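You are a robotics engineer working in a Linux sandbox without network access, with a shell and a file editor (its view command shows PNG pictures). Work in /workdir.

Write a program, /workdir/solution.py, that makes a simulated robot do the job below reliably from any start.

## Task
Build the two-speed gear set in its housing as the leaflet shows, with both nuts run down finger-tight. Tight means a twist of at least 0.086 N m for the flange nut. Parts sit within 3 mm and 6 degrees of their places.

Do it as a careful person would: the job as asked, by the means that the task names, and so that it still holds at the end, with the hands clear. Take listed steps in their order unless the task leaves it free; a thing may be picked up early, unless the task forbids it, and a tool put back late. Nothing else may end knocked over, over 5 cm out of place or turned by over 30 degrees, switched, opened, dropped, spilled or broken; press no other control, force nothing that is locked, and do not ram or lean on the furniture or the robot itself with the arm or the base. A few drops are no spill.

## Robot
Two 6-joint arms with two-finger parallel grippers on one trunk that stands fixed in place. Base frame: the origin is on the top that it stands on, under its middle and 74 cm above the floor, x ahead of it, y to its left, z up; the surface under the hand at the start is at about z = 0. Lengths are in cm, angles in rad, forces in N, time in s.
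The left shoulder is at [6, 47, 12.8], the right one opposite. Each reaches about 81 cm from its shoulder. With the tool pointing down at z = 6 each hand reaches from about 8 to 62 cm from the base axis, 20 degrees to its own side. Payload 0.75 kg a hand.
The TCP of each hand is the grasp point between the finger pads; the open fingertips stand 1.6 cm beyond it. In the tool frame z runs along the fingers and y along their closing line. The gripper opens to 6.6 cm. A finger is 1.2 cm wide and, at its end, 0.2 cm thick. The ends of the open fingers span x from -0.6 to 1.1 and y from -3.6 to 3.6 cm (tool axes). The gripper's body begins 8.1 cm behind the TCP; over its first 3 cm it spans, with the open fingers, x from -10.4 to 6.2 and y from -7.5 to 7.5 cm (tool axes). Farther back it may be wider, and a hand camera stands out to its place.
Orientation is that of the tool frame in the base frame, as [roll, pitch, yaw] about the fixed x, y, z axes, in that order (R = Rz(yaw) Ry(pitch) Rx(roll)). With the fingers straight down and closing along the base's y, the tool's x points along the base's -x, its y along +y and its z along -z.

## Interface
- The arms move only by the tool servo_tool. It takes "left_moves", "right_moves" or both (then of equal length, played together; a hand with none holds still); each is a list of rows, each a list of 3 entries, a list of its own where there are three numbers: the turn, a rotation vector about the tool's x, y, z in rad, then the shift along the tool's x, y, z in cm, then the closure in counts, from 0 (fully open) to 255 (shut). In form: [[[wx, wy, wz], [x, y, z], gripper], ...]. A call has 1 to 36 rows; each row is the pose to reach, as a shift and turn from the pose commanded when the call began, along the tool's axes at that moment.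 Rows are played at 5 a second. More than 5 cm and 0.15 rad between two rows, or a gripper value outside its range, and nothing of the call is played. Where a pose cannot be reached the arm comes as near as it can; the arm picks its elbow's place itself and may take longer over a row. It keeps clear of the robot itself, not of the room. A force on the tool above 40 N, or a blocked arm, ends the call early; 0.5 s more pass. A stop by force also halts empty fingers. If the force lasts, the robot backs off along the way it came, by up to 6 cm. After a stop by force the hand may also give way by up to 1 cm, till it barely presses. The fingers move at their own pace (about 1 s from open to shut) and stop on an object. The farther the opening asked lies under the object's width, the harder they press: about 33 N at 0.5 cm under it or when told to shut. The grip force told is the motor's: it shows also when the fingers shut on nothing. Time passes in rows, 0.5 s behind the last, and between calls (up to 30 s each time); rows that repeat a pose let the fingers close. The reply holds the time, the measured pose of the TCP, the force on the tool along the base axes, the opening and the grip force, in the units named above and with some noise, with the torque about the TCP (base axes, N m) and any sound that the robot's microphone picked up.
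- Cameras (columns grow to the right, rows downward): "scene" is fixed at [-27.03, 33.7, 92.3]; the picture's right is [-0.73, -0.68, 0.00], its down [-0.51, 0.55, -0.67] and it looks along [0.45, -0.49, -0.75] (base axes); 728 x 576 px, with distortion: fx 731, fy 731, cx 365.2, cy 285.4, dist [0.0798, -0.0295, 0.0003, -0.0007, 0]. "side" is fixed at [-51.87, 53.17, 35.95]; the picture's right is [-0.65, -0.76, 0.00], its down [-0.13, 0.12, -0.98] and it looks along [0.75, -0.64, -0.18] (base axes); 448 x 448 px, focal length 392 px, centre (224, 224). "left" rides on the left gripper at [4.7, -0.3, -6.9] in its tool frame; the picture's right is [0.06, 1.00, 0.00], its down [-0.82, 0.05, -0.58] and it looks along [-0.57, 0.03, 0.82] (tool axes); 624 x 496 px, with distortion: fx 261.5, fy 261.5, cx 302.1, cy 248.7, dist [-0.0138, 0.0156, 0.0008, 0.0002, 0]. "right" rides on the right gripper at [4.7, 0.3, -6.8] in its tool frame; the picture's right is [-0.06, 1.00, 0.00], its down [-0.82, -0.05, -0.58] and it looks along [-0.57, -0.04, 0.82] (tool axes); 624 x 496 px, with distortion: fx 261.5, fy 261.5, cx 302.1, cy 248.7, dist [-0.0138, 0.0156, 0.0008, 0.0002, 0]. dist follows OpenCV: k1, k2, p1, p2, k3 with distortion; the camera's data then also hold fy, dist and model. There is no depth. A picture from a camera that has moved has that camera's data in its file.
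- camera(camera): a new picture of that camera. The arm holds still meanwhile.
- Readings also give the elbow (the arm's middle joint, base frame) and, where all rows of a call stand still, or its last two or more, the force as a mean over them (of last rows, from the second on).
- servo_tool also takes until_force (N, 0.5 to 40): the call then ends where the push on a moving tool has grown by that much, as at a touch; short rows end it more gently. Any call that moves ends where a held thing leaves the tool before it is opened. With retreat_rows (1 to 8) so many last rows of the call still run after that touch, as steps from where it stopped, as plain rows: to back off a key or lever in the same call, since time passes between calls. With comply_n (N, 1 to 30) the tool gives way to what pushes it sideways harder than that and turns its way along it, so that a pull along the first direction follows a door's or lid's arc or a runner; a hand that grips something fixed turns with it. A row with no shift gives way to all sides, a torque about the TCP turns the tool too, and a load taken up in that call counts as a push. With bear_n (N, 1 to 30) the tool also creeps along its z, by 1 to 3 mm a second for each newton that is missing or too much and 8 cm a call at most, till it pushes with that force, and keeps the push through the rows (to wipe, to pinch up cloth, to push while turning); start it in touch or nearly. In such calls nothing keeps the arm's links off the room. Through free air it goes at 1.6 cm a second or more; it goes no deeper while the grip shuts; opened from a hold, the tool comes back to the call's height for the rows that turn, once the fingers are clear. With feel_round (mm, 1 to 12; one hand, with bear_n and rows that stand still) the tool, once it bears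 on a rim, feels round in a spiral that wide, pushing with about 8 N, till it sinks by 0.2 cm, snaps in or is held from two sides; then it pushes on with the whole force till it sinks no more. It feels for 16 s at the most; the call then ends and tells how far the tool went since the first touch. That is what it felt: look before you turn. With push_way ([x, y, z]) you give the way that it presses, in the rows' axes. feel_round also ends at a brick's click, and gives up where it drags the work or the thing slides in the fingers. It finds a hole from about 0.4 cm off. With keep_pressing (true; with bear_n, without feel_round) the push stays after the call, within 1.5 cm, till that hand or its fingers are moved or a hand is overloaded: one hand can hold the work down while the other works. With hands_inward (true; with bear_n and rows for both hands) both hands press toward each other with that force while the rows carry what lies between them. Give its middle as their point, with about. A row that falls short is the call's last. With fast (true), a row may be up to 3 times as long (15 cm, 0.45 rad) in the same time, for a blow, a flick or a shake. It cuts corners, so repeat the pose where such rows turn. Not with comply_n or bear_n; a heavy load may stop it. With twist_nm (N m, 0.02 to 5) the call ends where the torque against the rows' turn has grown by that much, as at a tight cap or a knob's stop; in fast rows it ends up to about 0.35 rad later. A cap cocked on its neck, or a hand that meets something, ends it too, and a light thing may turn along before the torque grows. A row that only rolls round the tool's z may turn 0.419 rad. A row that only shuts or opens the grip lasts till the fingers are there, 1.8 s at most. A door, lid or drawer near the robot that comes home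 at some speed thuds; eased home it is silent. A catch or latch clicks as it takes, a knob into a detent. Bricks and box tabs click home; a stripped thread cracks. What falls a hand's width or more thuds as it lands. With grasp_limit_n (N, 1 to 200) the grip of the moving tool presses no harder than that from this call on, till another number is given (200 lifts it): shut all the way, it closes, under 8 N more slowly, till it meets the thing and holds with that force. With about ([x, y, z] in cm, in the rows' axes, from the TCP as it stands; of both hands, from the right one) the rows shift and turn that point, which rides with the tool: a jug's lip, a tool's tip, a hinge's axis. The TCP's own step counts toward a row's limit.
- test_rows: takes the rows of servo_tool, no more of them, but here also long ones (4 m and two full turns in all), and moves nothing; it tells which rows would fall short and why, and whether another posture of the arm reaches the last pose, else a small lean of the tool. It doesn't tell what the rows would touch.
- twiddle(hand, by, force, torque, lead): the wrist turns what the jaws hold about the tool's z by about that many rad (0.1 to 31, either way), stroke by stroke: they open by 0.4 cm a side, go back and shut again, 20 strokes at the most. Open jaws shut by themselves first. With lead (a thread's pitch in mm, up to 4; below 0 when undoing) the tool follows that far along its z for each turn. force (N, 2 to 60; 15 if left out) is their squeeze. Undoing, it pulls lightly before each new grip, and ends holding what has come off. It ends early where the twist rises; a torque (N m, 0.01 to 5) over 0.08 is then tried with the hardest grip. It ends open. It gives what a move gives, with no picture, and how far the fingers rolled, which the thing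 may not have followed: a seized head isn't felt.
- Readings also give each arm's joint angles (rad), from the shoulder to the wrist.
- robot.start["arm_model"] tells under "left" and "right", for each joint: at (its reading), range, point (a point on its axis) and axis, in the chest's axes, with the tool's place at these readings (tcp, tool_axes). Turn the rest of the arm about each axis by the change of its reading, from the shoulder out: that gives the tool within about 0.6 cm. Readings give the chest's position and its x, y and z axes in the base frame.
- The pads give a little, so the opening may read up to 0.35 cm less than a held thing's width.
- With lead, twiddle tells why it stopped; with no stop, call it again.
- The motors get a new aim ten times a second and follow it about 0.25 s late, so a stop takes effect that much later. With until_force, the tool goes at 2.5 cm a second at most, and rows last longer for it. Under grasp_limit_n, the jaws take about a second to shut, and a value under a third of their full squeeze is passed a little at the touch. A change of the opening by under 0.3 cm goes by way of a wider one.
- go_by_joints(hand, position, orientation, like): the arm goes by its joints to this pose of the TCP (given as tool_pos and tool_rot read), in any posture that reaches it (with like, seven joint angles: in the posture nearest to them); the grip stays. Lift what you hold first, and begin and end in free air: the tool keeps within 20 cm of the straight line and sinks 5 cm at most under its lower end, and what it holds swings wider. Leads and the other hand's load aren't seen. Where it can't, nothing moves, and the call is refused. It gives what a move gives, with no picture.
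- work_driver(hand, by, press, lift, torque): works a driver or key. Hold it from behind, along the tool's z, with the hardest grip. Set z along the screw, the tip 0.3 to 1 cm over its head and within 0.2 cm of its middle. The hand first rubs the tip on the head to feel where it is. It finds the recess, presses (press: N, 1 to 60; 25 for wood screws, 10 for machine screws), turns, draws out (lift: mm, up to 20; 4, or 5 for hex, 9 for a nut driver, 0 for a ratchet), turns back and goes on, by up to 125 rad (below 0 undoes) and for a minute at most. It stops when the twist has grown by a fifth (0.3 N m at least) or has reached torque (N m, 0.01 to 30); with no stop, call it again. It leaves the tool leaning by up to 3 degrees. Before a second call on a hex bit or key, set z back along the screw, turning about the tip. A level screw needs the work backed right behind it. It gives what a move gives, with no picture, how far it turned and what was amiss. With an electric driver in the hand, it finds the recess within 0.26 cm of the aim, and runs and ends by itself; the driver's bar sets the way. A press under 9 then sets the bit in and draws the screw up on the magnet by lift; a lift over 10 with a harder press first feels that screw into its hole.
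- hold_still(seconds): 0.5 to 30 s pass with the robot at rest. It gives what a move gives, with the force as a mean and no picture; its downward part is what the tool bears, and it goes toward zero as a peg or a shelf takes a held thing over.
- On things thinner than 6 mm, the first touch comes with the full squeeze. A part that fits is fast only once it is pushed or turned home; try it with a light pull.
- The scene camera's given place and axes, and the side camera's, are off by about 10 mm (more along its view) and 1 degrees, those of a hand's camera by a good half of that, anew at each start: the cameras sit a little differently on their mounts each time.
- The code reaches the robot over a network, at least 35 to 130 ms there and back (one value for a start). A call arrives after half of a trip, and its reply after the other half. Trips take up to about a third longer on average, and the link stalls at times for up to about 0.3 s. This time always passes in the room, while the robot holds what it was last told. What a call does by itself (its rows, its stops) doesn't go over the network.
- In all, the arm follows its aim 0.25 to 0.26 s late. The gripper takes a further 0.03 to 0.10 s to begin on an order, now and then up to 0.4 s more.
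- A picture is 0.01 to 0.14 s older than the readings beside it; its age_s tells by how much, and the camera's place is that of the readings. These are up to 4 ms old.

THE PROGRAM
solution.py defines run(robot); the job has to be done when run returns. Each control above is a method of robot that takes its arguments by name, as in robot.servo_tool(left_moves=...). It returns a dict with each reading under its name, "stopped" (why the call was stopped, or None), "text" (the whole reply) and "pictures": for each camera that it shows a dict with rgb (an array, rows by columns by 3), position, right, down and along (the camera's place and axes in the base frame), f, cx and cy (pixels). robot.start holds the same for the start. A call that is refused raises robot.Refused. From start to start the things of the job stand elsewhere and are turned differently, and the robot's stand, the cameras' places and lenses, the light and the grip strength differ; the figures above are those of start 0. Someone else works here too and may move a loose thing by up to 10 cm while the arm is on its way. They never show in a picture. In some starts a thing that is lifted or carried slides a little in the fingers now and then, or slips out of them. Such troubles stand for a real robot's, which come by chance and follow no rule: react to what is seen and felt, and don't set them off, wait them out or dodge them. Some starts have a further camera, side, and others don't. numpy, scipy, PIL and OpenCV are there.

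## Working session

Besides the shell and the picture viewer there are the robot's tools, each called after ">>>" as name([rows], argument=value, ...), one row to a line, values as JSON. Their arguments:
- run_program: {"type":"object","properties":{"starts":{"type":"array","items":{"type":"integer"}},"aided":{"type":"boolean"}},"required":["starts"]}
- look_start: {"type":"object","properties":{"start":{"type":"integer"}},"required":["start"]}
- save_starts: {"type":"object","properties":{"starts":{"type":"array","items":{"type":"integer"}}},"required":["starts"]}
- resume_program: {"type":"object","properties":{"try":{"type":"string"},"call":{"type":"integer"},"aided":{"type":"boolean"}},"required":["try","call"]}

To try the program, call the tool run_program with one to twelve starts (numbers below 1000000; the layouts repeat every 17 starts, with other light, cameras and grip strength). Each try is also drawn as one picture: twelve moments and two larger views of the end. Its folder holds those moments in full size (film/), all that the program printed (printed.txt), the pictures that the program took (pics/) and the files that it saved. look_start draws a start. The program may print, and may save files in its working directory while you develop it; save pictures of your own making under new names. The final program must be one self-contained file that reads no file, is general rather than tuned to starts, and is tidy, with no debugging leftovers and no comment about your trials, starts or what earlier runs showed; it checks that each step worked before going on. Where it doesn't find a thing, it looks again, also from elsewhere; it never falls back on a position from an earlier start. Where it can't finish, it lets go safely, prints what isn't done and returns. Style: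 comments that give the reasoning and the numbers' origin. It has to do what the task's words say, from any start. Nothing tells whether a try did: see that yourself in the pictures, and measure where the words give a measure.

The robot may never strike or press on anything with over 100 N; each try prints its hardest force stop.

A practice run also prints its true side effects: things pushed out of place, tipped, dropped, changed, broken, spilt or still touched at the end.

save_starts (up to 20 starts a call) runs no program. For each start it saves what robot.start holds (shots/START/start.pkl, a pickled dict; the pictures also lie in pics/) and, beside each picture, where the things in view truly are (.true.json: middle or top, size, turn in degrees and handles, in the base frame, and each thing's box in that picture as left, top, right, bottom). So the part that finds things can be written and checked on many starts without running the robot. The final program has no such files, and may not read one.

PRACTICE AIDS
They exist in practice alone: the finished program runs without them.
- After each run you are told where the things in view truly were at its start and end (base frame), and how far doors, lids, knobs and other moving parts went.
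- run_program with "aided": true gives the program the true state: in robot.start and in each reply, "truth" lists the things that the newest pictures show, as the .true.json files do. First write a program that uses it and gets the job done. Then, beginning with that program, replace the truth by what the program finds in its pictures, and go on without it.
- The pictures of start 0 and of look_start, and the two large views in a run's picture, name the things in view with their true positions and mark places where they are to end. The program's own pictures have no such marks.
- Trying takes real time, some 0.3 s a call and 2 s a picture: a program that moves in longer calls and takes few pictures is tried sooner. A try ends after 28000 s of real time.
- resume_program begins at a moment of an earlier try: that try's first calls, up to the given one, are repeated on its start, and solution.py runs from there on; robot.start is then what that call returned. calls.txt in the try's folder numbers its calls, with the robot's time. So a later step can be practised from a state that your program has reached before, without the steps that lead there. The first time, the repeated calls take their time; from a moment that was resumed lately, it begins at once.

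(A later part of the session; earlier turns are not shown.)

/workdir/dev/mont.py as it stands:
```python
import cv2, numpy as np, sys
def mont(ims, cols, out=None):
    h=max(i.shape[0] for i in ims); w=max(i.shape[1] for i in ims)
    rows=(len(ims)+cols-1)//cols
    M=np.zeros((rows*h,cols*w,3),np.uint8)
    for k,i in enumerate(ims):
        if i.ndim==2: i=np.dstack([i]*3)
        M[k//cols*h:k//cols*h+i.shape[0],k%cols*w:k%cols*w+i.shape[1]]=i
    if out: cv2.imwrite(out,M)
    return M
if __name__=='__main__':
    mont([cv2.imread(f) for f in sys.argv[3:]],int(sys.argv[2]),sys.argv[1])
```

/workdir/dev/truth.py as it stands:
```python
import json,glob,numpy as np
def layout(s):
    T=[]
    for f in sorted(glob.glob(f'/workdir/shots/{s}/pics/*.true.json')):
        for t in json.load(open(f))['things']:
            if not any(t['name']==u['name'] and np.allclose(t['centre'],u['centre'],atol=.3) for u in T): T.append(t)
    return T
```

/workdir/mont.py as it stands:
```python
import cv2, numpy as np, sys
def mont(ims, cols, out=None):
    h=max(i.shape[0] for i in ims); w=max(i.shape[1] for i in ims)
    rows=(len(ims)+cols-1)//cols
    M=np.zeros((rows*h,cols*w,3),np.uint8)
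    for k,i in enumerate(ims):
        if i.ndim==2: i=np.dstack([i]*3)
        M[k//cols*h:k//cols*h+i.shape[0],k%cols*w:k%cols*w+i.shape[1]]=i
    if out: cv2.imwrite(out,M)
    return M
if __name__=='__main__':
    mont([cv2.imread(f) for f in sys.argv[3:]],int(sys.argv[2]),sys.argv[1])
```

```bash
cd /workdir && sed -n 301,545p src/g_job.py; cat dev/hook.py; cat dev/x_drop.py; cat x.py; cat dev/stray.py
```

```text
        """Lower the held part to its seat in short steps, working it past whatever holds it up."""
        pitch = 2 * PI / task.shape.fold if task.shape in GEARS else 0
        self.hover(arm, level(goal, task.top))
        pose, height, deepest, misses = goal, task.top + 0.3, task.seat - 0.3, 0
        for _ in range(40):
            home = task.seat + 0.36 + 0.06 * min(misses, 3)
            aim = max(height - 0.85, deepest)
            height = stuck = self.bring(arm, level(pose, aim), pace=0.4, touching=True)
            if task.seat + 0.15 < height < aim + 0.27:
                continue
            if stuck < home and (stuck := self.watch(arm)) < home:
                return goal
            self.wiggle(arm, level(pose, max(height - 0.5, deepest)), 0.02 + pitch / 8)
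            height = self.watch(arm)
            if height < home:
                return goal
            if height > stuck - 0.2:
                misses += 1
                if misses > 10:
                    break
                if pitch and height < task.top - 0.8:
                    turns = goal @ about(Z, pitch * np.array([0.382, -0.618]))
                    goal = turns[self.strain(arm, turns @ inv(arm.hold), None, arm.width).argmin()]
                aside = 0.07 * np.sqrt(misses - 1) * np.exp(2.4j * misses)
                height += 0.3
                lifted, pose = level(pose, height), shift(aside.real, aside.imag) @ goal
                self.bring(arm, lifted, level(pose, height), pace=1.0, touching=True)
        raise Trouble(f"the {task.shape.name} does not go in")

    def hook(self, arm, goal, task):
        """Lay the fork's blade on the rail's boss, and slide its prongs into the groove."""
        for lift in (-0.1, 0.05, -0.25, 0.2):
            self.hover(arm, goal @ shift(2.2))
            self.bring(arm, goal @ shift(2.2, 0, lift), goal @ shift(-0.1, 0, lift), pace=0.3, touching=True)
            self.watch(arm)
            if apart(arm.tool @ arm.hold, goal) < 0.25:
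                return goal
            self.bring(arm, goal @ shift(2.2, 0, lift), pace=0.5, touching=True)
        raise Trouble("the shift fork does not go into the groove")

    def regrip(self, arm, pose):
        """Open, wind the wrist back, find the nut on its stud and shut on its flats again."""
        thing, arm.held = arm.held, None
        arm.grip(NUT.width + 1)
        arm.roll(-PI / 3 * round((arm.joints[5] + STROKE / 2) / (PI / 3) - 0.25), 0.4)
        fit = self.sight(arm).hunt(NUT, pose, doubt(0.05, 0.2, 0.02, 0.2), 6, 6)
        dbg("  nut", fit.share, fit.pose[2, 3], between(pose, fit.pose) * [10, 10, 10, 1e3, 1e3, 1e3])
        arm.held, arm.hold = thing, inv(grasps(NUT, 0)[0])
        if credit(fit) > 0.45:
            pose = level(pose, fit.pose[2, 3]) @ about(Z, yaw_of(inv(pose) @ fit.pose))
        flats = pose @ about(Z, np.arange(6) * PI / 3)
        wrist = arm.joints_for(flats @ inv(arm.hold))[:, 5]
        pose = flats[np.where(wrist > LOWEST[5], wrist, np.inf).argmin()]
        arm.settle(pose @ inv(arm.hold))
        arm.grip(0)
        return pose

    def screw(self, arm, goal, task):
        """Run the held nut down, stroke by stroke, till the wrist feels it tight on the plate."""
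        if self.threaded(arm, task):
            pose = arm.tool @ arm.hold
            pose = self.regrip(arm, level(goal, pose[2, 3]) @ about(Z, yaw_of(inv(goal) @ pose)))
        else:
            pose = level(goal, task.top)
            pose = pose @ about(Z, arm.joints_for(pose @ inv(arm.hold))[5] + STROKE / 2)
            self.hover(arm, pose)
            self.bring(arm, shift(z=-0.35) @ pose, pace=0.4, touching=True)
        idle = []
        for _ in range(16):
            start, low = arm.joints[5], pose[2, 3] < task.seat + 0.25
            if arm.roll(STROKE / 2 - start, 0.15 if low else 0.35, twist_nm=0.13):
                idle.append(arm.twist)
            elif arm.holds():
                arm.roll(0.12, 0.03)
            twist, turned = arm.twist - np.median(idle or 0), arm.joints[5] - start
            dbg("  stroke", turned, "twist", arm.twist, twist, arm.width, truth_near(goal, 3, "nut"))
            if twist > 0.13 and low and arm.holds():
                return goal
            pose = self.regrip(arm, pose @ shift(z=-LEAD * turned / (2 * PI)) @ about(Z, -turned))
            if not arm.holds():
                pose = self.regrip(arm, pose)
                arm.check_hold()
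        raise Trouble("the flange nut does not come tight")

    def put_down(self, arm, pose):
        """Set the held part on the table, or back into the rack."""
        thing, shape = arm.held, arm.held.shape
        if thing.rack:
            self.insert(arm, pose, Step(shape, None, RACK.height, pose[2, 3]))
        else:
            self.travel(arm, shift(z=1.5) @ pose @ inv(arm.hold))
            self.bring(arm, shift(z=-0.4) @ pose, pace=0.5, touching=True)
        thing.pose, arm.held = level(arm.tool @ arm.hold, pose[2, 3]), None
        thing.stray = tilt_of(pose) > 0.1
        self.loose.append(thing)
        arm.grip(min(shape.width + 1.6, FULL_OPEN))
        arm.move(shift(z=shape.height - shape.grip_height + 1) @ arm.tool, pace=1.5)

    def threaded(self, arm, task):
        """Whether the fingers are on a nut that has begun to go down its stud."""
        pose = arm.tool @ arm.hold
        return task.shape is NUT and apart(pose, self.goal(task)) < 0.5 and pose[2, 3] < task.top - 0.2

    def draw_out(self, arm, task, rise=0.0):
        """Lift the held part slowly by rise, and at least off whatever it has been put on or in."""
        pose = arm.tool @ arm.hold
        if apart(pose, self.goal(task)) < 1:
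            rise = max(rise, task.top + 0.8 - pose[2, 3])
        if rise:
            self.bring(arm, shift(z=rise) @ pose, pace=0.7, touching=True)

    def free_spots(self, thing):
        """Poses in which a part can lie with room for the fingers, at least as upright as now."""
        shape = thing.shape
        rests = shape.rests[:1] + [rest for rest in shape.rests[1:]
                                   if 0 < tilt_of(rest) < tilt_of(thing.pose) + 0.6]
        spots = np.array([shift(x, y) @ about(Z, yaw) @ rest
                          for x in range(14, 43, 4) for y in range(-32, 33, 4)
                          for rest in rests for yaw in range(6)])
        corners = carry(spots, shape.corners[::5])
        spots = spots[(self.room(corners, thing) > 2.3) & (corners[..., 0].max(1) < 44)]
        return np.random.default_rng(0).permutation(spots)[:60]

    def best_relay(self, thing, goal, top):
        """The best move to a spot on the table, and the cost of going on from there to the goal."""
        place, relays = thing.pose, [(np.inf, None, np.inf)]
        for spot in self.free_spots(thing):
            first = self.best_move(thing, spot, spot[2, 3] + 1)
            if first.cost < 100:
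                thing.pose = first.goal
                # Where one relay is not enough, it counts as a gain to get the part more upright.
                onward = min(self.best_move(thing, goal, top, True).cost, 60 + 10 * tilt_of(spot))
                thing.pose = place
                relays.append((0.5 * first.cost + onward + 0.01 * apart(place, spot), first, onward))
                if sum(onward < 2 for _, _, onward in relays) > 5:
                    break
        return min(relays, key=lambda relay: relay[0])[1:]

    def best_way(self, thing, task):
        """The best move to the seat; a lying part that is alike at both ends may go either end up."""
        shape, ways = thing.shape, []
        poses = [thing.pose]
        if shape in GEARS + (BEARING, SLEEVE, COLLAR, RAIL) and tilt_of(thing.pose) > 1.2:
            poses.append(thing.pose @ shift(z=shape.height) @ about(X, PI))
        for pose in poses:
            thing.pose = pose
            ways.append((self.best_move(thing, self.goal(task), task.top, shape in (INPUT_SHAFT, NUT)), pose))
        move, thing.pose = min(ways, key=lambda way: way[0].cost)
        return move

    def fetch(self, task):
        """Pick up a part for the step; one that has fallen goes first, for it may be in the way."""
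        for tries in range(8):
            self.search([task.shape])
            things = [thing for thing in self.loose if thing.shape is task.shape]
            things = [thing for thing in things if thing.stray] or things
            move = min((self.best_way(thing, task) for thing in things), key=lambda move: move.cost)
            if move.cost > 3:
                relay, onward = self.best_relay(move.thing, self.goal(task), task.top)
                if onward < move.cost - 2:
                    dbg("RELAY", move.cost, relay.cost, onward, relay.arm.side, relay.goal[:2, 3], tilt_of(relay.goal), tilt_of(relay.grasp @ DOWN))
                    if self.approach(relay, tries):
                        self.pick(relay, task)
                        relay.thing.rack = None
                        self.put_down(relay.arm, relay.goal)
                    continue
            if move.cost >= 100:
                break
            dbg("STEP", task.shape.name, move.arm.side, move.cost, "pitch", tilt_of(move.grasp @ DOWN), "place", np.degrees(yaw_of(move.goal @ move.grasp @ DOWN)))
            if self.approach(move, tries):
                self.pick(move, task)
                return move
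        raise Trouble(f"no hand can bring the {task.shape.name} to its place")

    def empty_hands(self, task):
        """After trouble: put down what is still held, or note where it was lost."""
        for arm in [arm for arm in self.arms if arm.held]:
            thing, pose = arm.held, arm.tool @ arm.hold
            if arm.holds() and not self.threaded(arm, task):
                self.draw_out(arm, task)
                spots = thing.pose @ about(Z, thing.shape.headings) if thing.rack else self.free_spots(thing)
                self.put_down(arm, spots[self.strain(arm, spots @ inv(arm.hold), None, arm.width + 1.6).argmin()])
                continue
            arm.held = None
            arm.grip(min(thing.shape.width + 1.6, FULL_OPEN))
            # A loss is told late, so the part lies some way back toward where it came from.
            back = thing.pose[:2, 3] - pose[:2, 3]
            self.lost_at = pose[:2, 3] + unit(back) * min(norm(back), 8)
            if thing.rack and norm(back) < 20:
                self.loose.append(thing)

    def do(self, task):
        """One step of the leaflet, begun with empty hands."""
        self.empty_hands(task)
        if task.shape is RAIL and self.troubles[task]:  # a failed try may have pushed the fork
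            self.inspect(self.working)
        move = self.fetch(task)
        fit_in = {FORK: self.hook, NUT: self.screw}.get(task.shape, self.insert)
        self.release(move.arm, fit_in(move.arm, move.goal, task))
        self.inspect(move.arm)

    def build(self):
        """Go through the leaflet; a step that goes wrong is begun again, six times at most."""
        while len(self.built) < len(STEPS):
            task = STEPS[len(self.built)]
            save(self, len(self.built)) if not self.troubles[task] else 0
            try:
                self.do(task)
                self.shunned = []
            except (Trouble, self.robot.Refused) as trouble:
                dbg("TROUBLE", trouble, truth_near(np.eye(4), 200, task.shape.name))
                self.troubles[task] += 1
                self.shunned.append(self.working.tool)
                if self.troubles[task] > 6:
                    raise
        save(self, 17)

    def stand_back(self, task):
        """Let go of everything and take both hands well away from the work."""
        for _ in range(3):
            try:
                self.empty_hands(task)
                for arm in sorted(self.arms, key=lambda arm: arm is not self.working):
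                    self.fly(arm, self.parking(arm))
                return
            except (Trouble, self.robot.Refused) as trouble:
                print("While standing back:", trouble)


def run(robot):
    job = Job(robot)
    try:
        job.calibrate()
        job.search(ON_TABLE)
        job.sort_rack()
        job.build()
    except (Trouble, robot.Refused) as trouble:
        dbg("GIVEUP", trouble)
        names = [task.shape.name for task in STEPS[len(job.built):]]
        print(f"Stopped: {trouble}. Not fitted: {', '.join(names)}.")
    job.stand_back(STEPS[min(len(job.built), len(STEPS) - 1)])
# ---- development hooks (not part of the final file) ----
import pickle as _pk, time as _time, traceback as _tb, sys as _sys, io as _io, os as _os, glob as _glob
np.set_printoptions(precision=2,suppress=True,linewidth=190)
_SH={k:v for k,v in list(globals().items()) if isinstance(v,Shape)}
_CL={k:v for k,v in list(globals().items()) if isinstance(v,type) and v.__module__==Shape.__module__}
_NM={id(v):k for k,v in {**_SH,**_CL}.items()}
class _P(_pk.Pickler):
    def persistent_id(s,o): return 'robot' if isinstance(o,_Log) else 'view' if isinstance(o,View) else _NM.get(id(o))
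class _U(_pk.Unpickler):
    def persistent_load(s,k): return _L if k=='robot' else None if k=='view' else globals()[k]
_L=None
def _stack(): 
    f=_sys._getframe(2); o=[]
    while f and f.f_code.co_name not in('run',):
        if not f.f_code.co_name.startswith(('_','<')): o.append(f.f_code.co_name)
        f=f.f_back
    return o[::-1]
def _rec(kind,**k):
    if _L: _pk.dump(dict(k,kind=kind,call=_L.n,t=_L.t,stack=_stack()),_L.f); _L.f.flush()
def dbg(*a):
    if _L: print('[%d %.0fs]'%(_L.n,_L.t),*[round(float(x),3) if isinstance(x,(float,np.floating)) else x for x in a],file=_L.txt,flush=True)
class _Log:
    def __init__(s,robot):
        s.r=robot; s.start=robot.start; s.Refused=robot.Refused; s.f=open('rec.pkl','wb'); s.txt=open('dbg.txt','w'); s.n=0; s.t=0; s.truth=None; _os.makedirs('im',exist_ok=True)
    def __getattr__(s,n):
        def _f(**k):
            r=getattr(s.r,n)(**k); s.n+=1; s.t=r.get('time_s',s.t); q=dict(r); q['pictures']={}
            if r.get('truth'): s.truth=r['truth']
            for c,p in r.get('pictures',{}).items():
                p['id']='%d_%s'%(s.n,c); cv2.imwrite('im/%s.png'%p['id'],p['rgb'][...,::-1]); q['pictures'][c]=dict(p,rgb=None)
            _rec('call',name=n,args=k,reply=q)
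            if n!='camera':
                x=[l for l in r['text'].split('\n') if l.strip() and not l.startswith(('left_','right_','chest','time_s')) and 'joints allow' not in l and 'stops so far' not in l]
                if r['stopped'] or x: dbg('   >>',n,x or r['stopped'])
            return r
        return _f
def _wrap(cls,name,after):
    f=getattr(cls,name)
    def _g(s,*a,**k):
        r=f(s,*a,**k); after(s,r,*a,**k); return r
    setattr(cls,name,_g)
def _v(s,r,p,things=()): s.id=p.get('id'); s.covers=[]
_wrap(View,'__init__',_v)
_wrap(View,'cover',lambda s,r,c,margin=4: s.covers.append((carry(inv(s.pose),c),margin)))
def _fit(s,r,shape,pose,spread,reaches=(5,3,2,1.5),expected=None,**k):
    _rec('fit',view=s.id,cam=s.pose,shape=_NM.get(id(shape)),pose=pose,spread=spread,reaches=reaches,expected=expected,fit=tuple(r),things=[(_NM.get(id(t.shape)),t.pose) for t in s.things],covers=list(s.covers))
_wrap(View,'fit',_fit)
def _look(s,v,*a,**k): _rec('look',view=v.id,cam=v.pose,side=s.side,joints=s.joints,tool=s.tool,covers=list(v.covers),width=s.width)
_wrap(Arm,'look',_look)
def _play(s,r,aims,**k): _rec('play',side=s.side,aim=aims[-1],n=len(aims),joints=s.joints,tool=s.tool,ok=r)
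_wrap(Arm,'play',_play)
def save(o,name='end'):
    with open('state_%s.pkl'%name,'wb') as f: _P(f).dump(o)
    dbg('STATE',name)
def load(run,name):
    with open(_glob.glob('/workdir/runs/%s*/state_%s.pkl'%(run,name))[0],'rb') as f: return _U(f).load()
_run=run
def run(robot):
    global _L
    _L=_Log(robot); t=_time.time()
    try: (globals().get('dev_run') or _run)(_L)
    except Exception as e: m=' > '.join('%s:%d'%(f.name,f.lineno) for f in _tb.extract_tb(e.__traceback__))+' '+repr(e); print(m); dbg('EXC',m)
    print('calls',_L.n,'sim',_L.t,'real',round(_time.time()-t),'cpu',round(_time.process_time()))
def truth_near(goal,r=1.5,name=''):
    return ['%s %s z%s tilt%s yaw%s'%(t['name'],t['centre'][:2],t['foot_top_z'],t['tilt'],t['yaw']) for t in (_L.truth or []) if norm(np.array(t['centre'][:2])-goal[:2,3])<r and name in t['name']]
def resume(robot,run,k):
    job=load(run,k)
    for arm in job.arms: arm.view=View(robot.camera(camera=arm.side)['pictures'][arm.side])
    return job
def truth_off(pose,shape):
    c=carry(pose,{'shift fork':[-2.3,0,1.2],'bearing plate':[0,-1.15,.5]}.get(shape.name,[0,0,{'shaft':8.2,' rail':6.8}.get(shape.name[-5:],round(shape.height+.01,1))/2]))
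    T=[t for t in (_L.truth or []) if shape.name in t['name']]
    if not T: return ''
    t=min(T,key=lambda t:norm(c-t['centre']))
    return 'ERR %s tilt%s yaw%.0f'%(np.round((c-t['centre'])*10,1),t['tilt'],wrap(np.degrees(yaw_of(pose))-t['yaw'],360/shape.fold) if shape.fold else 0)
def dev_lay(job,thing,rest,rng):
    """dev only: lay a part on its side and forget it"""
    shape=thing.shape; moves=[]
    for _ in range(60):
        spot=shift(rng.uniform(12,42),np.clip(thing.pose[1,3]+rng.uniform(-20,20),-40,40))@about(Z,rng.uniform(0,7))@rest
        if job.room(carry(spot,shape.corners[::5]),thing)>1.0:
            m=job.best_move(thing,shift(z=1.2)@spot,spot[2,3]+1)
            if m.cost<100: moves.append(m)
            if len(moves)>1: break
    if not moves: return dbg('NOLAY')
    m=min(moves,key=lambda m:m.cost); arm=m.arm
    dbg('LAY',shape.name,m.cost,m.goal[:2,3],tilt_of(m.grasp@DOWN))
    job.approach(m,0); job.pick(m,STEPS[len(job.built)])
    job.travel(arm,m.goal@inv(arm.hold))
    arm.grip(shape.width+1.6); arm.held=None; job.lost_at=m.goal[:2,3]+rng.normal(0,3,2)
    arm.move(shift(z=4)@arm.tool)
def dev_drop(job,task,rng):
    """dev only: open the fingers part of the way"""
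    m=job.fetch(task); arm=m.arm
    way=arm.line(shift(z=rng.uniform(1,7))@arm.tool,level(m.goal,max(task.top+1.5,rng.uniform(4,11)))@inv(arm.hold),1.5)
    u=max(rng.uniform(-.3,1),0); pose=way[int(u*len(way))]
    while job.room(np.vstack([carry(pose,hand_points(6.6)),carry(pose@arm.hold,task.shape.corners)]))<1: pose=shift(z=1)@pose
    job.travel(arm,arm.leaned(pose,pose[:3,3]))
    arm.grip(min(task.shape.width+1,6.6)); arm.grip(0)
    dbg('DROP',task.shape.name,u,(arm.tool@arm.hold)[:3,3])
def dev_lift(job,task,rng):
    m=job.fetch(task); arm=m.arm; c=shift(*arm.tool[:3,3])
    pose=shift(*rng.normal(0,.25,2),rng.uniform(0.5,8))@c@turn(rng.normal(0,.05,3))@inv(c)@arm.tool
    arm.move(arm.leaned(pose,pose[:3,3]))
    arm.grip(min(task.shape.width+.6,6.6)); arm.move(shift(z=3)@arm.tool); arm.grip(0)
    dbg('DROP',task.shape.name,(pose@arm.hold)[:3,3])
_do=Job.do
def do(job,task):
    seed=int(abs(job.robot.start['left_tool_pos'][0])*100); rng=np.random.default_rng(seed+len(job.built))
    try:
        if job.troubles[task]: pass
        elif MODE=='lay' and task.shape in (INPUT_SHAFT,OUTPUT_SHAFT,RAIL,FORK,NUT):
            dev_lay(job,[t for t in job.loose if t.shape is task.shape][-1],task.shape.rests[min(1,len(task.shape.rests)-1)],rng)
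        elif MODE=='drop' and rng.random()<.5: dev_drop(job,task,rng)
        elif MODE=='lift' and (task.shape not in GEARS+(BEARING,) or rng.random()<.2): dev_lift(job,task,rng)
    except Trouble as e: dbg('DEVTROUBLE',e)
    try: _do(job,task)
    except Trouble as e:
        if 'not found' in str(e): job.troubles[task]=9
        raise
Job.do=do
MODE='lift'
# stray.py RUN state SHAPE id...
import sys; sys.path.insert(0,'/workdir/dev')
exec(open('/workdir/dev/lib.py').read())
ims=[]
for spec in ' '.join(sys.argv[1:]).split(','):
    run,k,name,*ids=spec.split(); R=Run(run); j=R.state(k); shape=globals()[name]
    if shape not in COUNTS: j.loose=[t for t in j.loose if t.shape is not shape]
    if ids[0]=='auto':
        T=[c['reply']['truth'] for c in R.of('call') if c['call']<=int(ids[1]) and c['reply'].get('truth')]; c=np.array([t for u in T for t in u if shape.name in t['name']][-1]['centre'])
        ids=[e['call'] for e in R.of('look') if int(ids[1])<=e['call']<=int(ids[2]) and norm(e['tool'][:2,3]-c[:2])<18 and R.view(e).shows(c+np.outer([-.5,.5],UP*shape.height)).all()][:int(ids[3])]
    for i in ids:
        e=min(R.of('look'),key=lambda e:abs(e['call']-int(i))); v=R.view(e); v.things=j.things; arm=[a for a in j.arms if a.side==e['side']][0]
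        T=[c['reply']['truth'] for c in R.of('call') if c['call']<=e['call'] and c['reply'].get('truth')][-1]
        t=time.time(); v.single_out(shape,arm.table_tint); v.wipe_known(shape); fits=j.strays(v,shape,e['tool'][:3,3],18)
        print(R.name,e['view'],'%.0fs'%(time.time()-t),[(round(float(j.evidence(v,shape,f)),2),round(float(f.share),2),middle_of(shape,f.pose).round(1).tolist(),int(np.degrees(tilt_of(f.pose)))) for f in fits[:2]],[(t['centre'],t['tilt']) for t in T if shape.name in t['name']])
        T=[t for t in T if shape.name in t['name']]
        if T:
            at=v.pixels(np.array(T[0]['centre']))
            ims.append(draw(v,[(shape,f.pose) for f in fits[:1]] or [(shape,np.eye(4))],2,300,e['view'],at=at))
            if os.environ.get('M'): ims.append(cv2.cvtColor(cv2.resize(cv2.getRectSubPix(np.uint8(255*np.nan_to_num(v.marked,nan=.4)),(150,150),tuple(map(float,np.clip(at,0,[622,494])))),(300,300)),cv2.COLOR_GRAY2BGR))
mont(ims,6,'/workdir/v/a.png')
```

```bash
cd /workdir && cat dev/lib.py && M=1 python dev/stray.py "034_start69 9 RAIL auto 325 401 3, 034_start71 9 RAIL auto 354 435 3, 034_start73 3 OUTPUT_SHAFT 160 170 180" 2>&1 | tail -20
```

```text
import glob,os,sys,pickle,json,time
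for _f in sorted(glob.glob('/workdir/src/*.py')): exec(compile(open(_f).read(),_f,'exec'))
from mont import mont
np.set_printoptions(precision=3,suppress=True,linewidth=190)
NAMES={id(v):k for k,v in list(globals().items()) if isinstance(v,Shape)}
_vi=View.__init__
def _init(s,p,things=()):
    _vi(s,p,things); s.rgb=p['rgb']
View.__init__=_init
def start(s): return pickle.load(open(f'/workdir/shots/{s}/start.pkl','rb'))
def draw(v,items,k=2,crop=None,text=None,gamma=1,mask=True,at=None):
    im=cv2.LUT(np.ascontiguousarray(v.rgb[...,::-1]),(255*(np.arange(256)/255)**gamma).astype('u1'))
    if mask: im[cv2.morphologyEx(v.free,cv2.MORPH_GRADIENT,np.ones((2,2),'u1'))>0]=(255,120,0)
    im=cv2.resize(im,None,fx=k,fy=k,interpolation=cv2.INTER_CUBIC)
    for (shape,M),col in zip(items,itertools.cycle([(0,255,0),(0,0,255),(255,0,255),(0,255,255)])):
        P,W=v.edges(shape,M)
        for p in v.pixels(carry(M,P)): cv2.circle(im,tuple(np.rint(((p+.5)*k-.5)*16).astype(int)),14,col,-1,cv2.LINE_AA,4)
    if crop:
        s,M=items[0]; c=v.pixels(carry(M,s.points.mean(0)))*k if at is None else np.array(at)*k
        im=cv2.getRectSubPix(im,(crop,crop) if np.isscalar(crop) else crop,tuple(np.clip(np.rint(c),0,[im.shape[1]-2,im.shape[0]-2])+.5))
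    if text: cv2.putText(im,text,(3,14),0,.45,(0,0,0),3); cv2.putText(im,text,(3,14),0,.45,(255,255,255),1)
    return im
exec(open('/workdir/dev/hook.py').read()); np.set_printoptions(precision=3,suppress=True,linewidth=190)
class Run:
    def __init__(s,name):
        s.dir=(glob.glob(f'/workdir/runs/{name}') or glob.glob(f'/workdir/runs/{name}*'))[0]; s.name=os.path.basename(s.dir); s.E=[]; f=open(s.dir+'/rec.pkl','rb')
        while True:
            try: s.E.append(pickle.load(f))
            except Exception: break
        s.pics={p['id']:p for e in s.of('call') for p in e['reply']['pictures'].values()}
    def of(s,kind): return [e for e in s.E if e['kind']==kind]
    def view(s,e):
        v=View(dict(s.pics[e['view']],rgb=cv2.imread(f"{s.dir}/im/{e['view']}.png")[...,::-1]),[Thing(globals()[n],p) for n,p in e.get('things',()) if n]); v.pose=e['cam']
        for c,m in e['covers']: v.cover(carry(v.pose,c),m)
        return v
    def state(s,name='end'):
        with open(f'{s.dir}/state_{name}.pkl','rb') as f: return _U(f).load()
def runs(pat): return [Run(os.path.basename(d)) for d in sorted(glob.glob(f'/workdir/runs/{pat}*')) if os.path.exists(d+'/rec.pkl')]
from truth import layout
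TN={'ball bearing':'BEARING','input shaft':'INPUT_SHAFT','output shaft':'OUTPUT_SHAFT','small drive gear':'SMALL_DRIVE','large driven gear':'LARGE_DRIVEN','large drive gear':'LARGE_DRIVE','small driven gear':'SMALL_DRIVEN','grooved shift collar':'COLLAR','spacer sleeve':'SLEEVE','shift fork':'FORK','bearing plate':'PLATE','flange nut':'NUT','shift rail':'RAIL'}
def truepose(t):
    n=TN[t['name']]; M=shift(*t['centre'][:2],t['foot_top_z'][0])@about(Z,np.radians(t['yaw']))
    return n,M@{'FORK':shift(2.3),'PLATE':shift(0,1.15)}.get(n,np.eye(4))
def truelayout(R):
    T=[truepose(t) for t in layout(int(R.name.split('start')[1])%17)]
    return T+[('RACK',shift(*M[:2,3])) for n,M in T if n=='OUTPUT_SHAFT']
def calviews(R,b):
    for e in R.of('look'):
        a=[a for a in b.arms if a.side==e['side']][0]; tool=a.true_tool(e['joints'],a.trim)
        v=R.view(dict(e,cam=tool@a.mount,covers=[])); v.things=[b.housing]
        for side,backs in itertools.product((-1,1),((0,1.5),(1.5,3),(3,7))): v.cover(carry(tool,finger_corners(e['width'],side,backs)))
        yield v
034_start69 325_left 9s [(0.36, 0.81, [35.9, 25.3, 2.2], 90), (0.35, 0.78, [35.9, 25.5, 2.1], 88)] [([35.8, 25.3, 2.2], 90)]
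034_start69 327_left 12s [(0.29, 0.78, [36.1, 25.4, 1.5], 89), (0.29, 0.84, [35.9, 25.4, 2.2], 89)] [([35.8, 25.3, 2.2], 90)]
034_start69 329_left 9s [(0.14, 0.63, [33.1, 17.5, 3.6], 12), (0.1, 0.62, [32.3, 16.5, 5.1], 16)] [([35.8, 25.3, 2.2], 90)]
034_start71 354_left 10s [(0.42, 0.69, [36.2, 22.4, 0.4], 90), (0.39, 0.59, [36.3, 22.4, 0.4], 89)] [([35.9, 22.8, 2.2], 90)]
034_start71 356_left 10s [(0.47, 1.0, [33.4, 31.1, 5.2], 1), (0.41, 0.59, [36.1, 22.3, 1.0], 101)] [([35.9, 22.8, 2.2], 90)]
034_start71 358_left 11s [(0.48, 0.96, [35.0, 34.0, 5.0], 1), (0.31, 0.62, [36.1, 21.2, 0.4], 90)] [([35.9, 22.8, 2.2], 90)]
034_start73 160_left 12s [(0.22, 0.43, [53.9, 4.2, 2.6], 93), (0.21, 0.38, [54.6, 3.7, 1.8], 93)] [([56.1, 27.8, 0.8], 94)]
034_start73 170_left 7s [(0.1, 0.4, [53.9, 48.9, 4.1], 29), (0.08, 0.29, [54.0, 48.0, 4.0], 0)] [([56.1, 27.8, 0.8], 94)]
034_start73 180_right 11s [(0.15, 0.45, [35.6, -12.0, 5.1], 0), (0.14, 0.18, [52.8, -10.3, 2.6], 93)] [([56.1, 27.8, 0.8], 94)]
```

View /workdir/v/a.png

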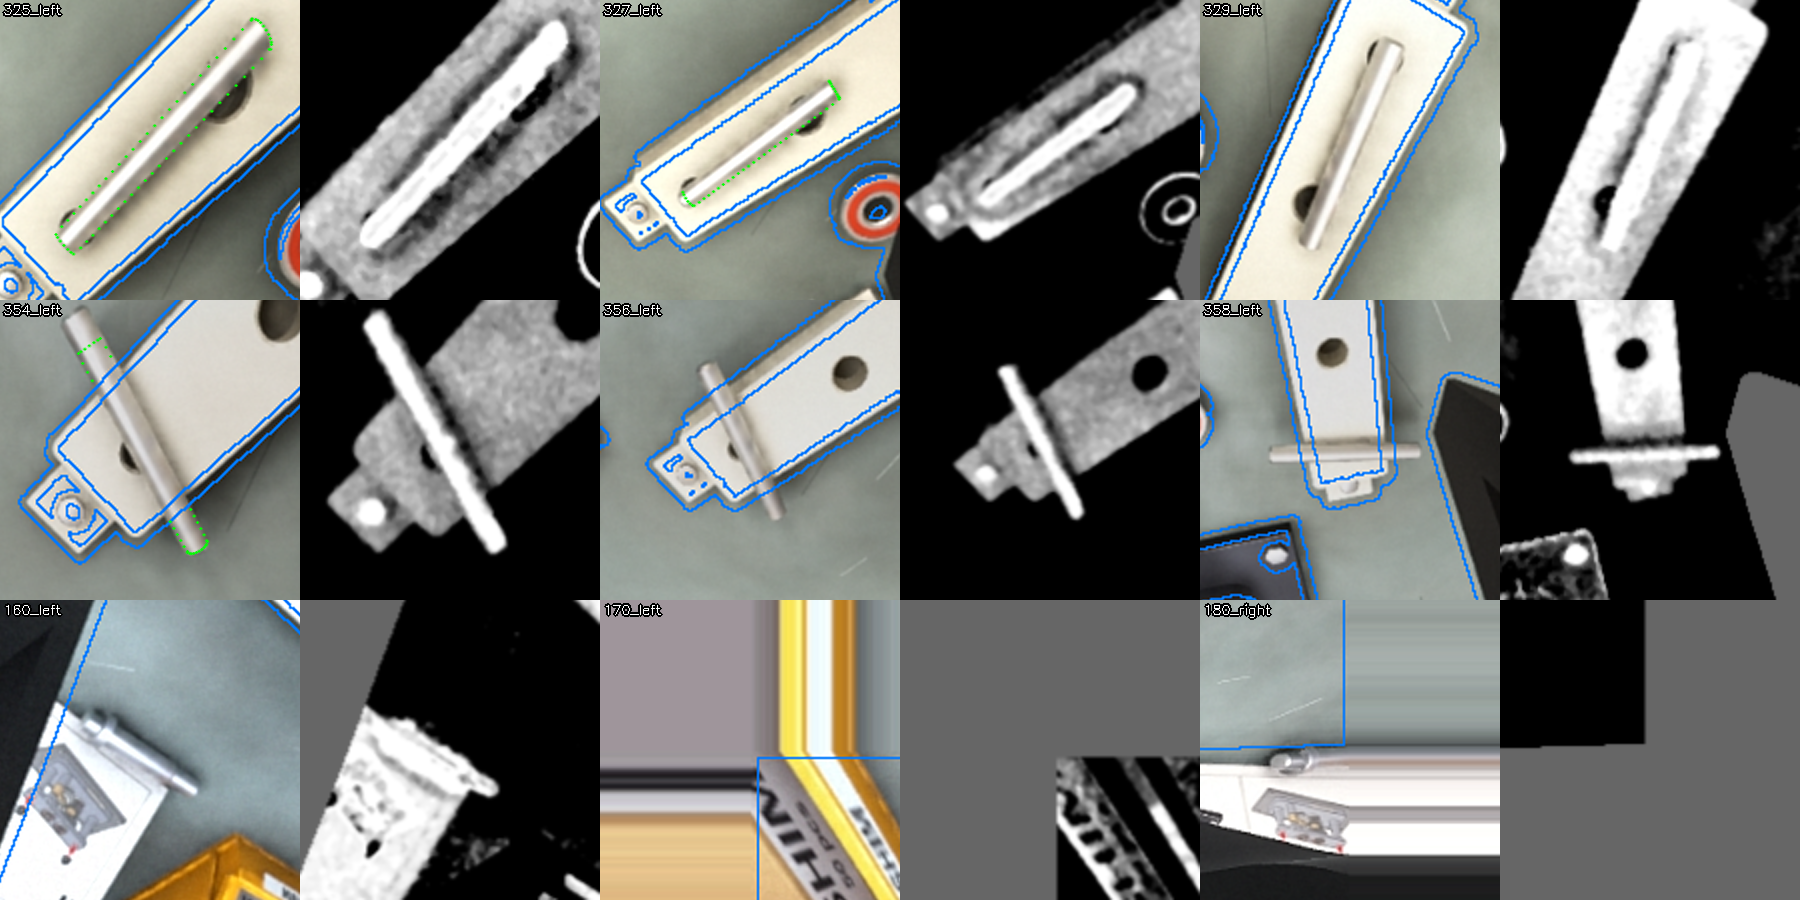

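```bash
cd /workdir && W=230 ./lg 034_start69 | awk -F'[][ ]' '$2>=318 && $2<=360' | grep -v "fly" | head -40; echo; W=230 ./lg 034_start71 | awk -F'[][ ]' '$2>=348 && $2<=380' | grep -v fly | head -40
```

```text
[318 600s] bring 2.37 [0.7 -0.2 -0.8 2.5 1.9 1.5] 0.64
[322 605s] DROP shift rail [36.2 22.0 4.6]
[323 606s] STEP shift rail left 0.288 pitch 0.0 place -45.418
[325 607s] examine [(0.28, 68, ([-0.18, -0.03, -0. , -0. , -0.01, 0. ]))]
[325 607s] GONE
[327 609s] strays [(0.29, ([36.07, 22.02, 2.09]), 1.56), (0.29, ([36.05, 22. , 2.18]), 1.57)] ['shift rail [35.8, 25.3] z[1.7, 2.7] tilt90 yaw4.0']
[329 627s] checked 0.102 0.45 [35.7 28.8 2.2] [0.1 -1.0 -0.0] ERR [0.3 0.9 0.3] tilt90 yaw0
[331 634s] strays [(0.34, ([35.67, 29.01, 1.85]), 1.53), (0.34, ([36.03, 22.51, 2.38]), 1.71)] ['shift rail [35.8, 25.3] z[1.7, 2.7] tilt90 yaw4.0']
[334 651s] checked 0.222 0.497 [36.0 22.0 2.1] [-0.1 1.0 0.1] ERR [0.2 1.2 0.9] tilt90 yaw0
[336 659s] strays [(0.11, ([33.07, 14.32, 0. ]), 0.0), (0.1, ([33.33, 15.43, 1. ]), 0.0)] ['shift rail [35.8, 25.3] z[1.7, 2.7] tilt90 yaw4.0']
[338 674s] strays [(0.31, ([35.77, 28.82, 2.17]), 1.57), (0.31, ([36.1 , 21.97, 2.19]), 1.57)] ['shift rail [35.8, 25.3] z[1.7, 2.7] tilt90 yaw4.0']
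[340 690s] checked 0.24 0.487 [35.6 28.9 1.9] [0.1 -1.0 0.0] ERR [-0.3 1.9 -2.4] tilt90 yaw0
[342 698s] strays [(0.19, ([33.14, 13.25, 1.79]), 0.0), (0.15, ([32.94, 12.34, 0.99]), 0.0)] ['shift rail [35.8, 25.3] z[1.7, 2.7] tilt90 yaw4.0']
[344 712s] strays [(0.17, ([50.31, 45.55, 0.38]), 1.57), (0.17, ([45.69, 26.46, 0.56]), 0.17)] ['shift rail [35.8, 25.3] z[1.7, 2.7] tilt90 yaw4.0']
[346 726s] strays [(0.2, ([50.62, -3.08, 1.53]), 0.35), (0.11, ([32.73, 0.27, 0.01]), 0.0)] ['shift rail [35.8, 25.3] z[1.7, 2.7] tilt90 yaw4.0']
[348 741s] strays [(0.11, ([33.77, 11.41, 1.8 ]), 0.0), (0.09, ([32.97, 14.71, 0.01]), 0.0)] ['shift rail [35.8, 25.3] z[1.7, 2.7] tilt90 yaw4.0']
[350 756s] strays [(0.15, ([-1.79, 41.37, 2.06]), 0.4), (0.1, ([ 7.92, 23.08, 0.67]), 0.4)] ['shift rail [35.8, 25.3] z[1.7, 2.7] tilt90 yaw4.0']
[353 771s] strays [(0.23, ([53.06, 51.75, 0.39]), 1.57), (0.22, ([53.5 , 46.26, 0.51]), 0.51)] ['shift rail [35.8, 25.3] z[1.7, 2.7] tilt90 yaw4.0']
[355 783s] strays [(0.18, ([19.48, 14.95, 1.46]), 0.35), (0.09, ([13.16, 18.29, 0.64]), 0.31)] ['shift rail [35.8, 25.3] z[1.7, 2.7] tilt90 yaw4.0']
[357 797s] strays [(0.15, ([34.74, 24.89, 1.93]), 0.43), (0.1, ([33.74, 25.27, -0. ]), 0.0)] ['shift rail [35.8, 25.3] z[1.7, 2.7] tilt90 yaw4.0']
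[360 811s] strays [(0.19, ([31.26, -6.69, 0.99]), 0.0), (0.15, ([32.96, -0.32, 1.1 ]), 0.61)] ['shift rail [35.8, 25.3] z[1.7, 2.7] tilt90 yaw4.0']

[351 696s] DROP shift rail [35.6 22.6 3.3]
[352 698s] STEP shift rail left 0.316 pitch 0.0 place -44.954
[354 699s] examine [(0.42, 65, ([ 0.02, -0.05, 0. , -0.01, 0.01, -0. ]))]
[354 699s] GONE
[356 701s] strays [(0.47, ([33.36, 31.23, 1.8 ]), 0.03), (0.41, ([39.35, 21.85, 1.63]), 1.77)] ['shift rail [35.9, 22.8] z[1.7, 2.7] tilt90 yaw77.0']
[358 715s] checked 0.066 0.08 [35.8 32.8 2.3] [-0.3 -0.1 0.9] ERR [-12.8 95.5 32.4] tilt90 yaw0
[361 725s] strays [(0.27, ([38.56, 22.63, 0.39]), 1.57), (0.26, ([31.89, 24.15, 0.39]), 1.57)] ['shift rail [35.9, 22.8] z[1.7, 2.7] tilt90 yaw77.0']
[363 742s] checked 0.022 0.081 [39.3 21.3 0.4] [-1.0 0.2 0.0] ERR [0.9 -7.2 -18.2] tilt90 yaw0
[365 751s] strays [(0.25, ([30.85, 17.95, 1.04]), 0.43), (0.11, ([51.13, 18.15, 1.13]), 0.55)] ['shift rail [35.9, 22.8] z[1.7, 2.7] tilt90 yaw77.0']
[367 771s] strays [(0.36, ([33.35, 23.69, 0.38]), 1.57), (0.34, ([33.56, 23.19, 2.94]), 1.95)] ['shift rail [35.9, 22.8] z[1.7, 2.7] tilt90 yaw77.0']
[369 787s] checked 0.057 0.104 [33.1 23.3 2.9] [0.9 -0.3 -0.4] ERR [1.3 -6.1 -5.0] tilt90 yaw0
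[371 796s] strays [(0.27, ([38.49, 21.23, 0.39]), 1.57), (0.11, ([50.63, 25.01, 1.78]), 0.43)] ['shift rail [35.9, 22.8] z[1.7, 2.7] tilt90 yaw77.0']
[374 814s] checked 0.101 0.13 [32.7 24.0 0.4] [1.0 -0.2 -0.0] ERR [1.6 4.4 -18.2] tilt90 yaw0
[376 823s] strays [(0.47, ([35.95, 29.95, 2.05]), 0.03), (0.16, ([50.53, 26.32, 1.61]), 0.49)] ['shift rail [35.9, 22.8] z[1.7, 2.7] tilt90 yaw77.0']
[379 838s] checked 0.021 0.02 [38.0 25.2 -0.0] [-0.0 -0.0 1.0] ERR [20.8 23.9 12.0] tilt90 yaw0
```

```bash
cd /workdir && W=200 ./lg 034_start70 | awk -F'[][ ]' '$2>=560 && $2<=640' | grep -v "fly\|grasp off\|bring" | head -60
```

```text
[561 1228s] examine [(0.85, 117, ([ 0.03, 0.04, 0.04, -0. , -0. , -0.01]))]
[562 1229s] gripped 1.58 [-1.8 -0.3 -0.1 -5.0 9.7 -5.1]
[565 1234s] >> servo_tool ['heard: thud']
[567 1236s] DROP flange nut [15.3 3.5 9.8]
[570 1240s] strays [(0.85, ([17.03, 3.41, 1.01]), 3.14), (0.84, ([17.03, 3.41, 1.01]), 3.14)] ['flange nut [17.0, 3.1] z[0.0, 1.0] tilt180 yaw-106.0']
[572 1263s] checked 0.838 0.575 [17.1 3.5 1.0] [-0.0 -0.0 -1.0] ERR [0.5 4.0 0.3] tilt180 yaw24
[572 1263s] RELAY 127.941 4.7 77.8 left [22.0 24.0] 1.78 2.5
[577 1297s] examine [(0.85, 117, ([ 0.07, -0.19, 0.07, -0. , -0. , 0.14]))]
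[579 1300s] examine [(0.58, 108, ([-0.02, -0. , 0.05, 0. , 0. , 0.25]))]
[581 1304s] gripped 1.98 [0.3 1.3 -0.4 -3.1 3.0 2.7]
[583 1308s] >> servo_tool ['left hand out of reach, approached as far as the arm can: row 4 (row 4: joint 6 at its end (1 is at the shoulder); short by 0.6 cm and 0.052 rad)']
[583 1308s] TROUBLE the left arm was stopped on its way ['flange nut [17.1, 4.6] z[2.8, 4.2] tilt173 yaw-98.0']
[587 1318s] RELAY 128.265 3.601 77.8 left [22.0 24.0] 1.78 2.5
[589 1333s] examine [(0.88, 116, ([-0.01, 0.08, 0.05, -0.01, -0. , -0.03]))]
[591 1335s] examine [(0.59, 109, ([ 0.01, -0. , 0.08, -0. , 0. , 0.18]))]
[593 1338s] gripped 1.98 [0.0 0.2 -0.7 2.4 1.3 0.3]
[598 1349s] RELAY 111.486 0.826 77.8 left [22.0 28.0] 1.78 1.571
[600 1363s] examine [(0.63, 150, ([-0.4 , -0.21, -0.02, -0.03, 0.05, -0.02]))]
[602 1366s] examine [(0.66, 145, ([-0.02, -0.04, -0.01, -0.01, 0.01, 0.02]))]
[603 1367s] gripped 1.98 [-0.9 0.0 1.0 -8.0 10.1 25.6]
[608 1376s] RELAY 111.289 0.836 77.8 left [22.0 28.0] 1.78 1.571
[610 1388s] examine [(0.66, 148, ([-0.08, -0.04, 0.03, 0.01, -0.02, 0. ]))]
[612 1390s] examine [(0.68, 145, ([-0.02, 0.02, -0.02, -0.01, 0.02, 0.01]))]
[613 1392s] gripped 1.98 [0.9 0.1 1.2 -13.2 24.1 9.3]
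[618 1400s] RELAY 111.316 0.841 77.8 left [22.0 28.0] 1.78 1.571
[620 1412s] examine [(0.65, 148, ([-0.05, -0.02, 0.03, -0. , 0.01, 0.01]))]
[622 1415s] examine [(0.68, 146, ([-0.03, -0. , -0.02, -0.02, 0.03, 0.02]))]
[623 1416s] gripped 1.98 [-1.0 -1.0 -0.1 -20.3 31.0 18.5]
[628 1424s] RELAY 111.269 0.833 77.8 left [22.0 28.0] 1.78 1.571
[630 1436s] examine [(0.66, 148, ([-0.01, 0.01, 0.04, 0.02, -0.03, -0.01]))]
[632 1439s] examine [(0.65, 144, ([ 0.01, 0.02, -0.01, 0.02, -0.04, 0.02]))]
[633 1441s] gripped 1.98 [0.6 -0.4 -1.1 21.3 -42.1 17.3]
[638 1449s] RELAY 111.277 0.837 77.8 left [22.0 28.0] 1.78 1.571
[640 1462s] examine [(0.68, 148, ([-0.05, -0.02, 0.07, -0.02, 0.03, 0. ]))]
```

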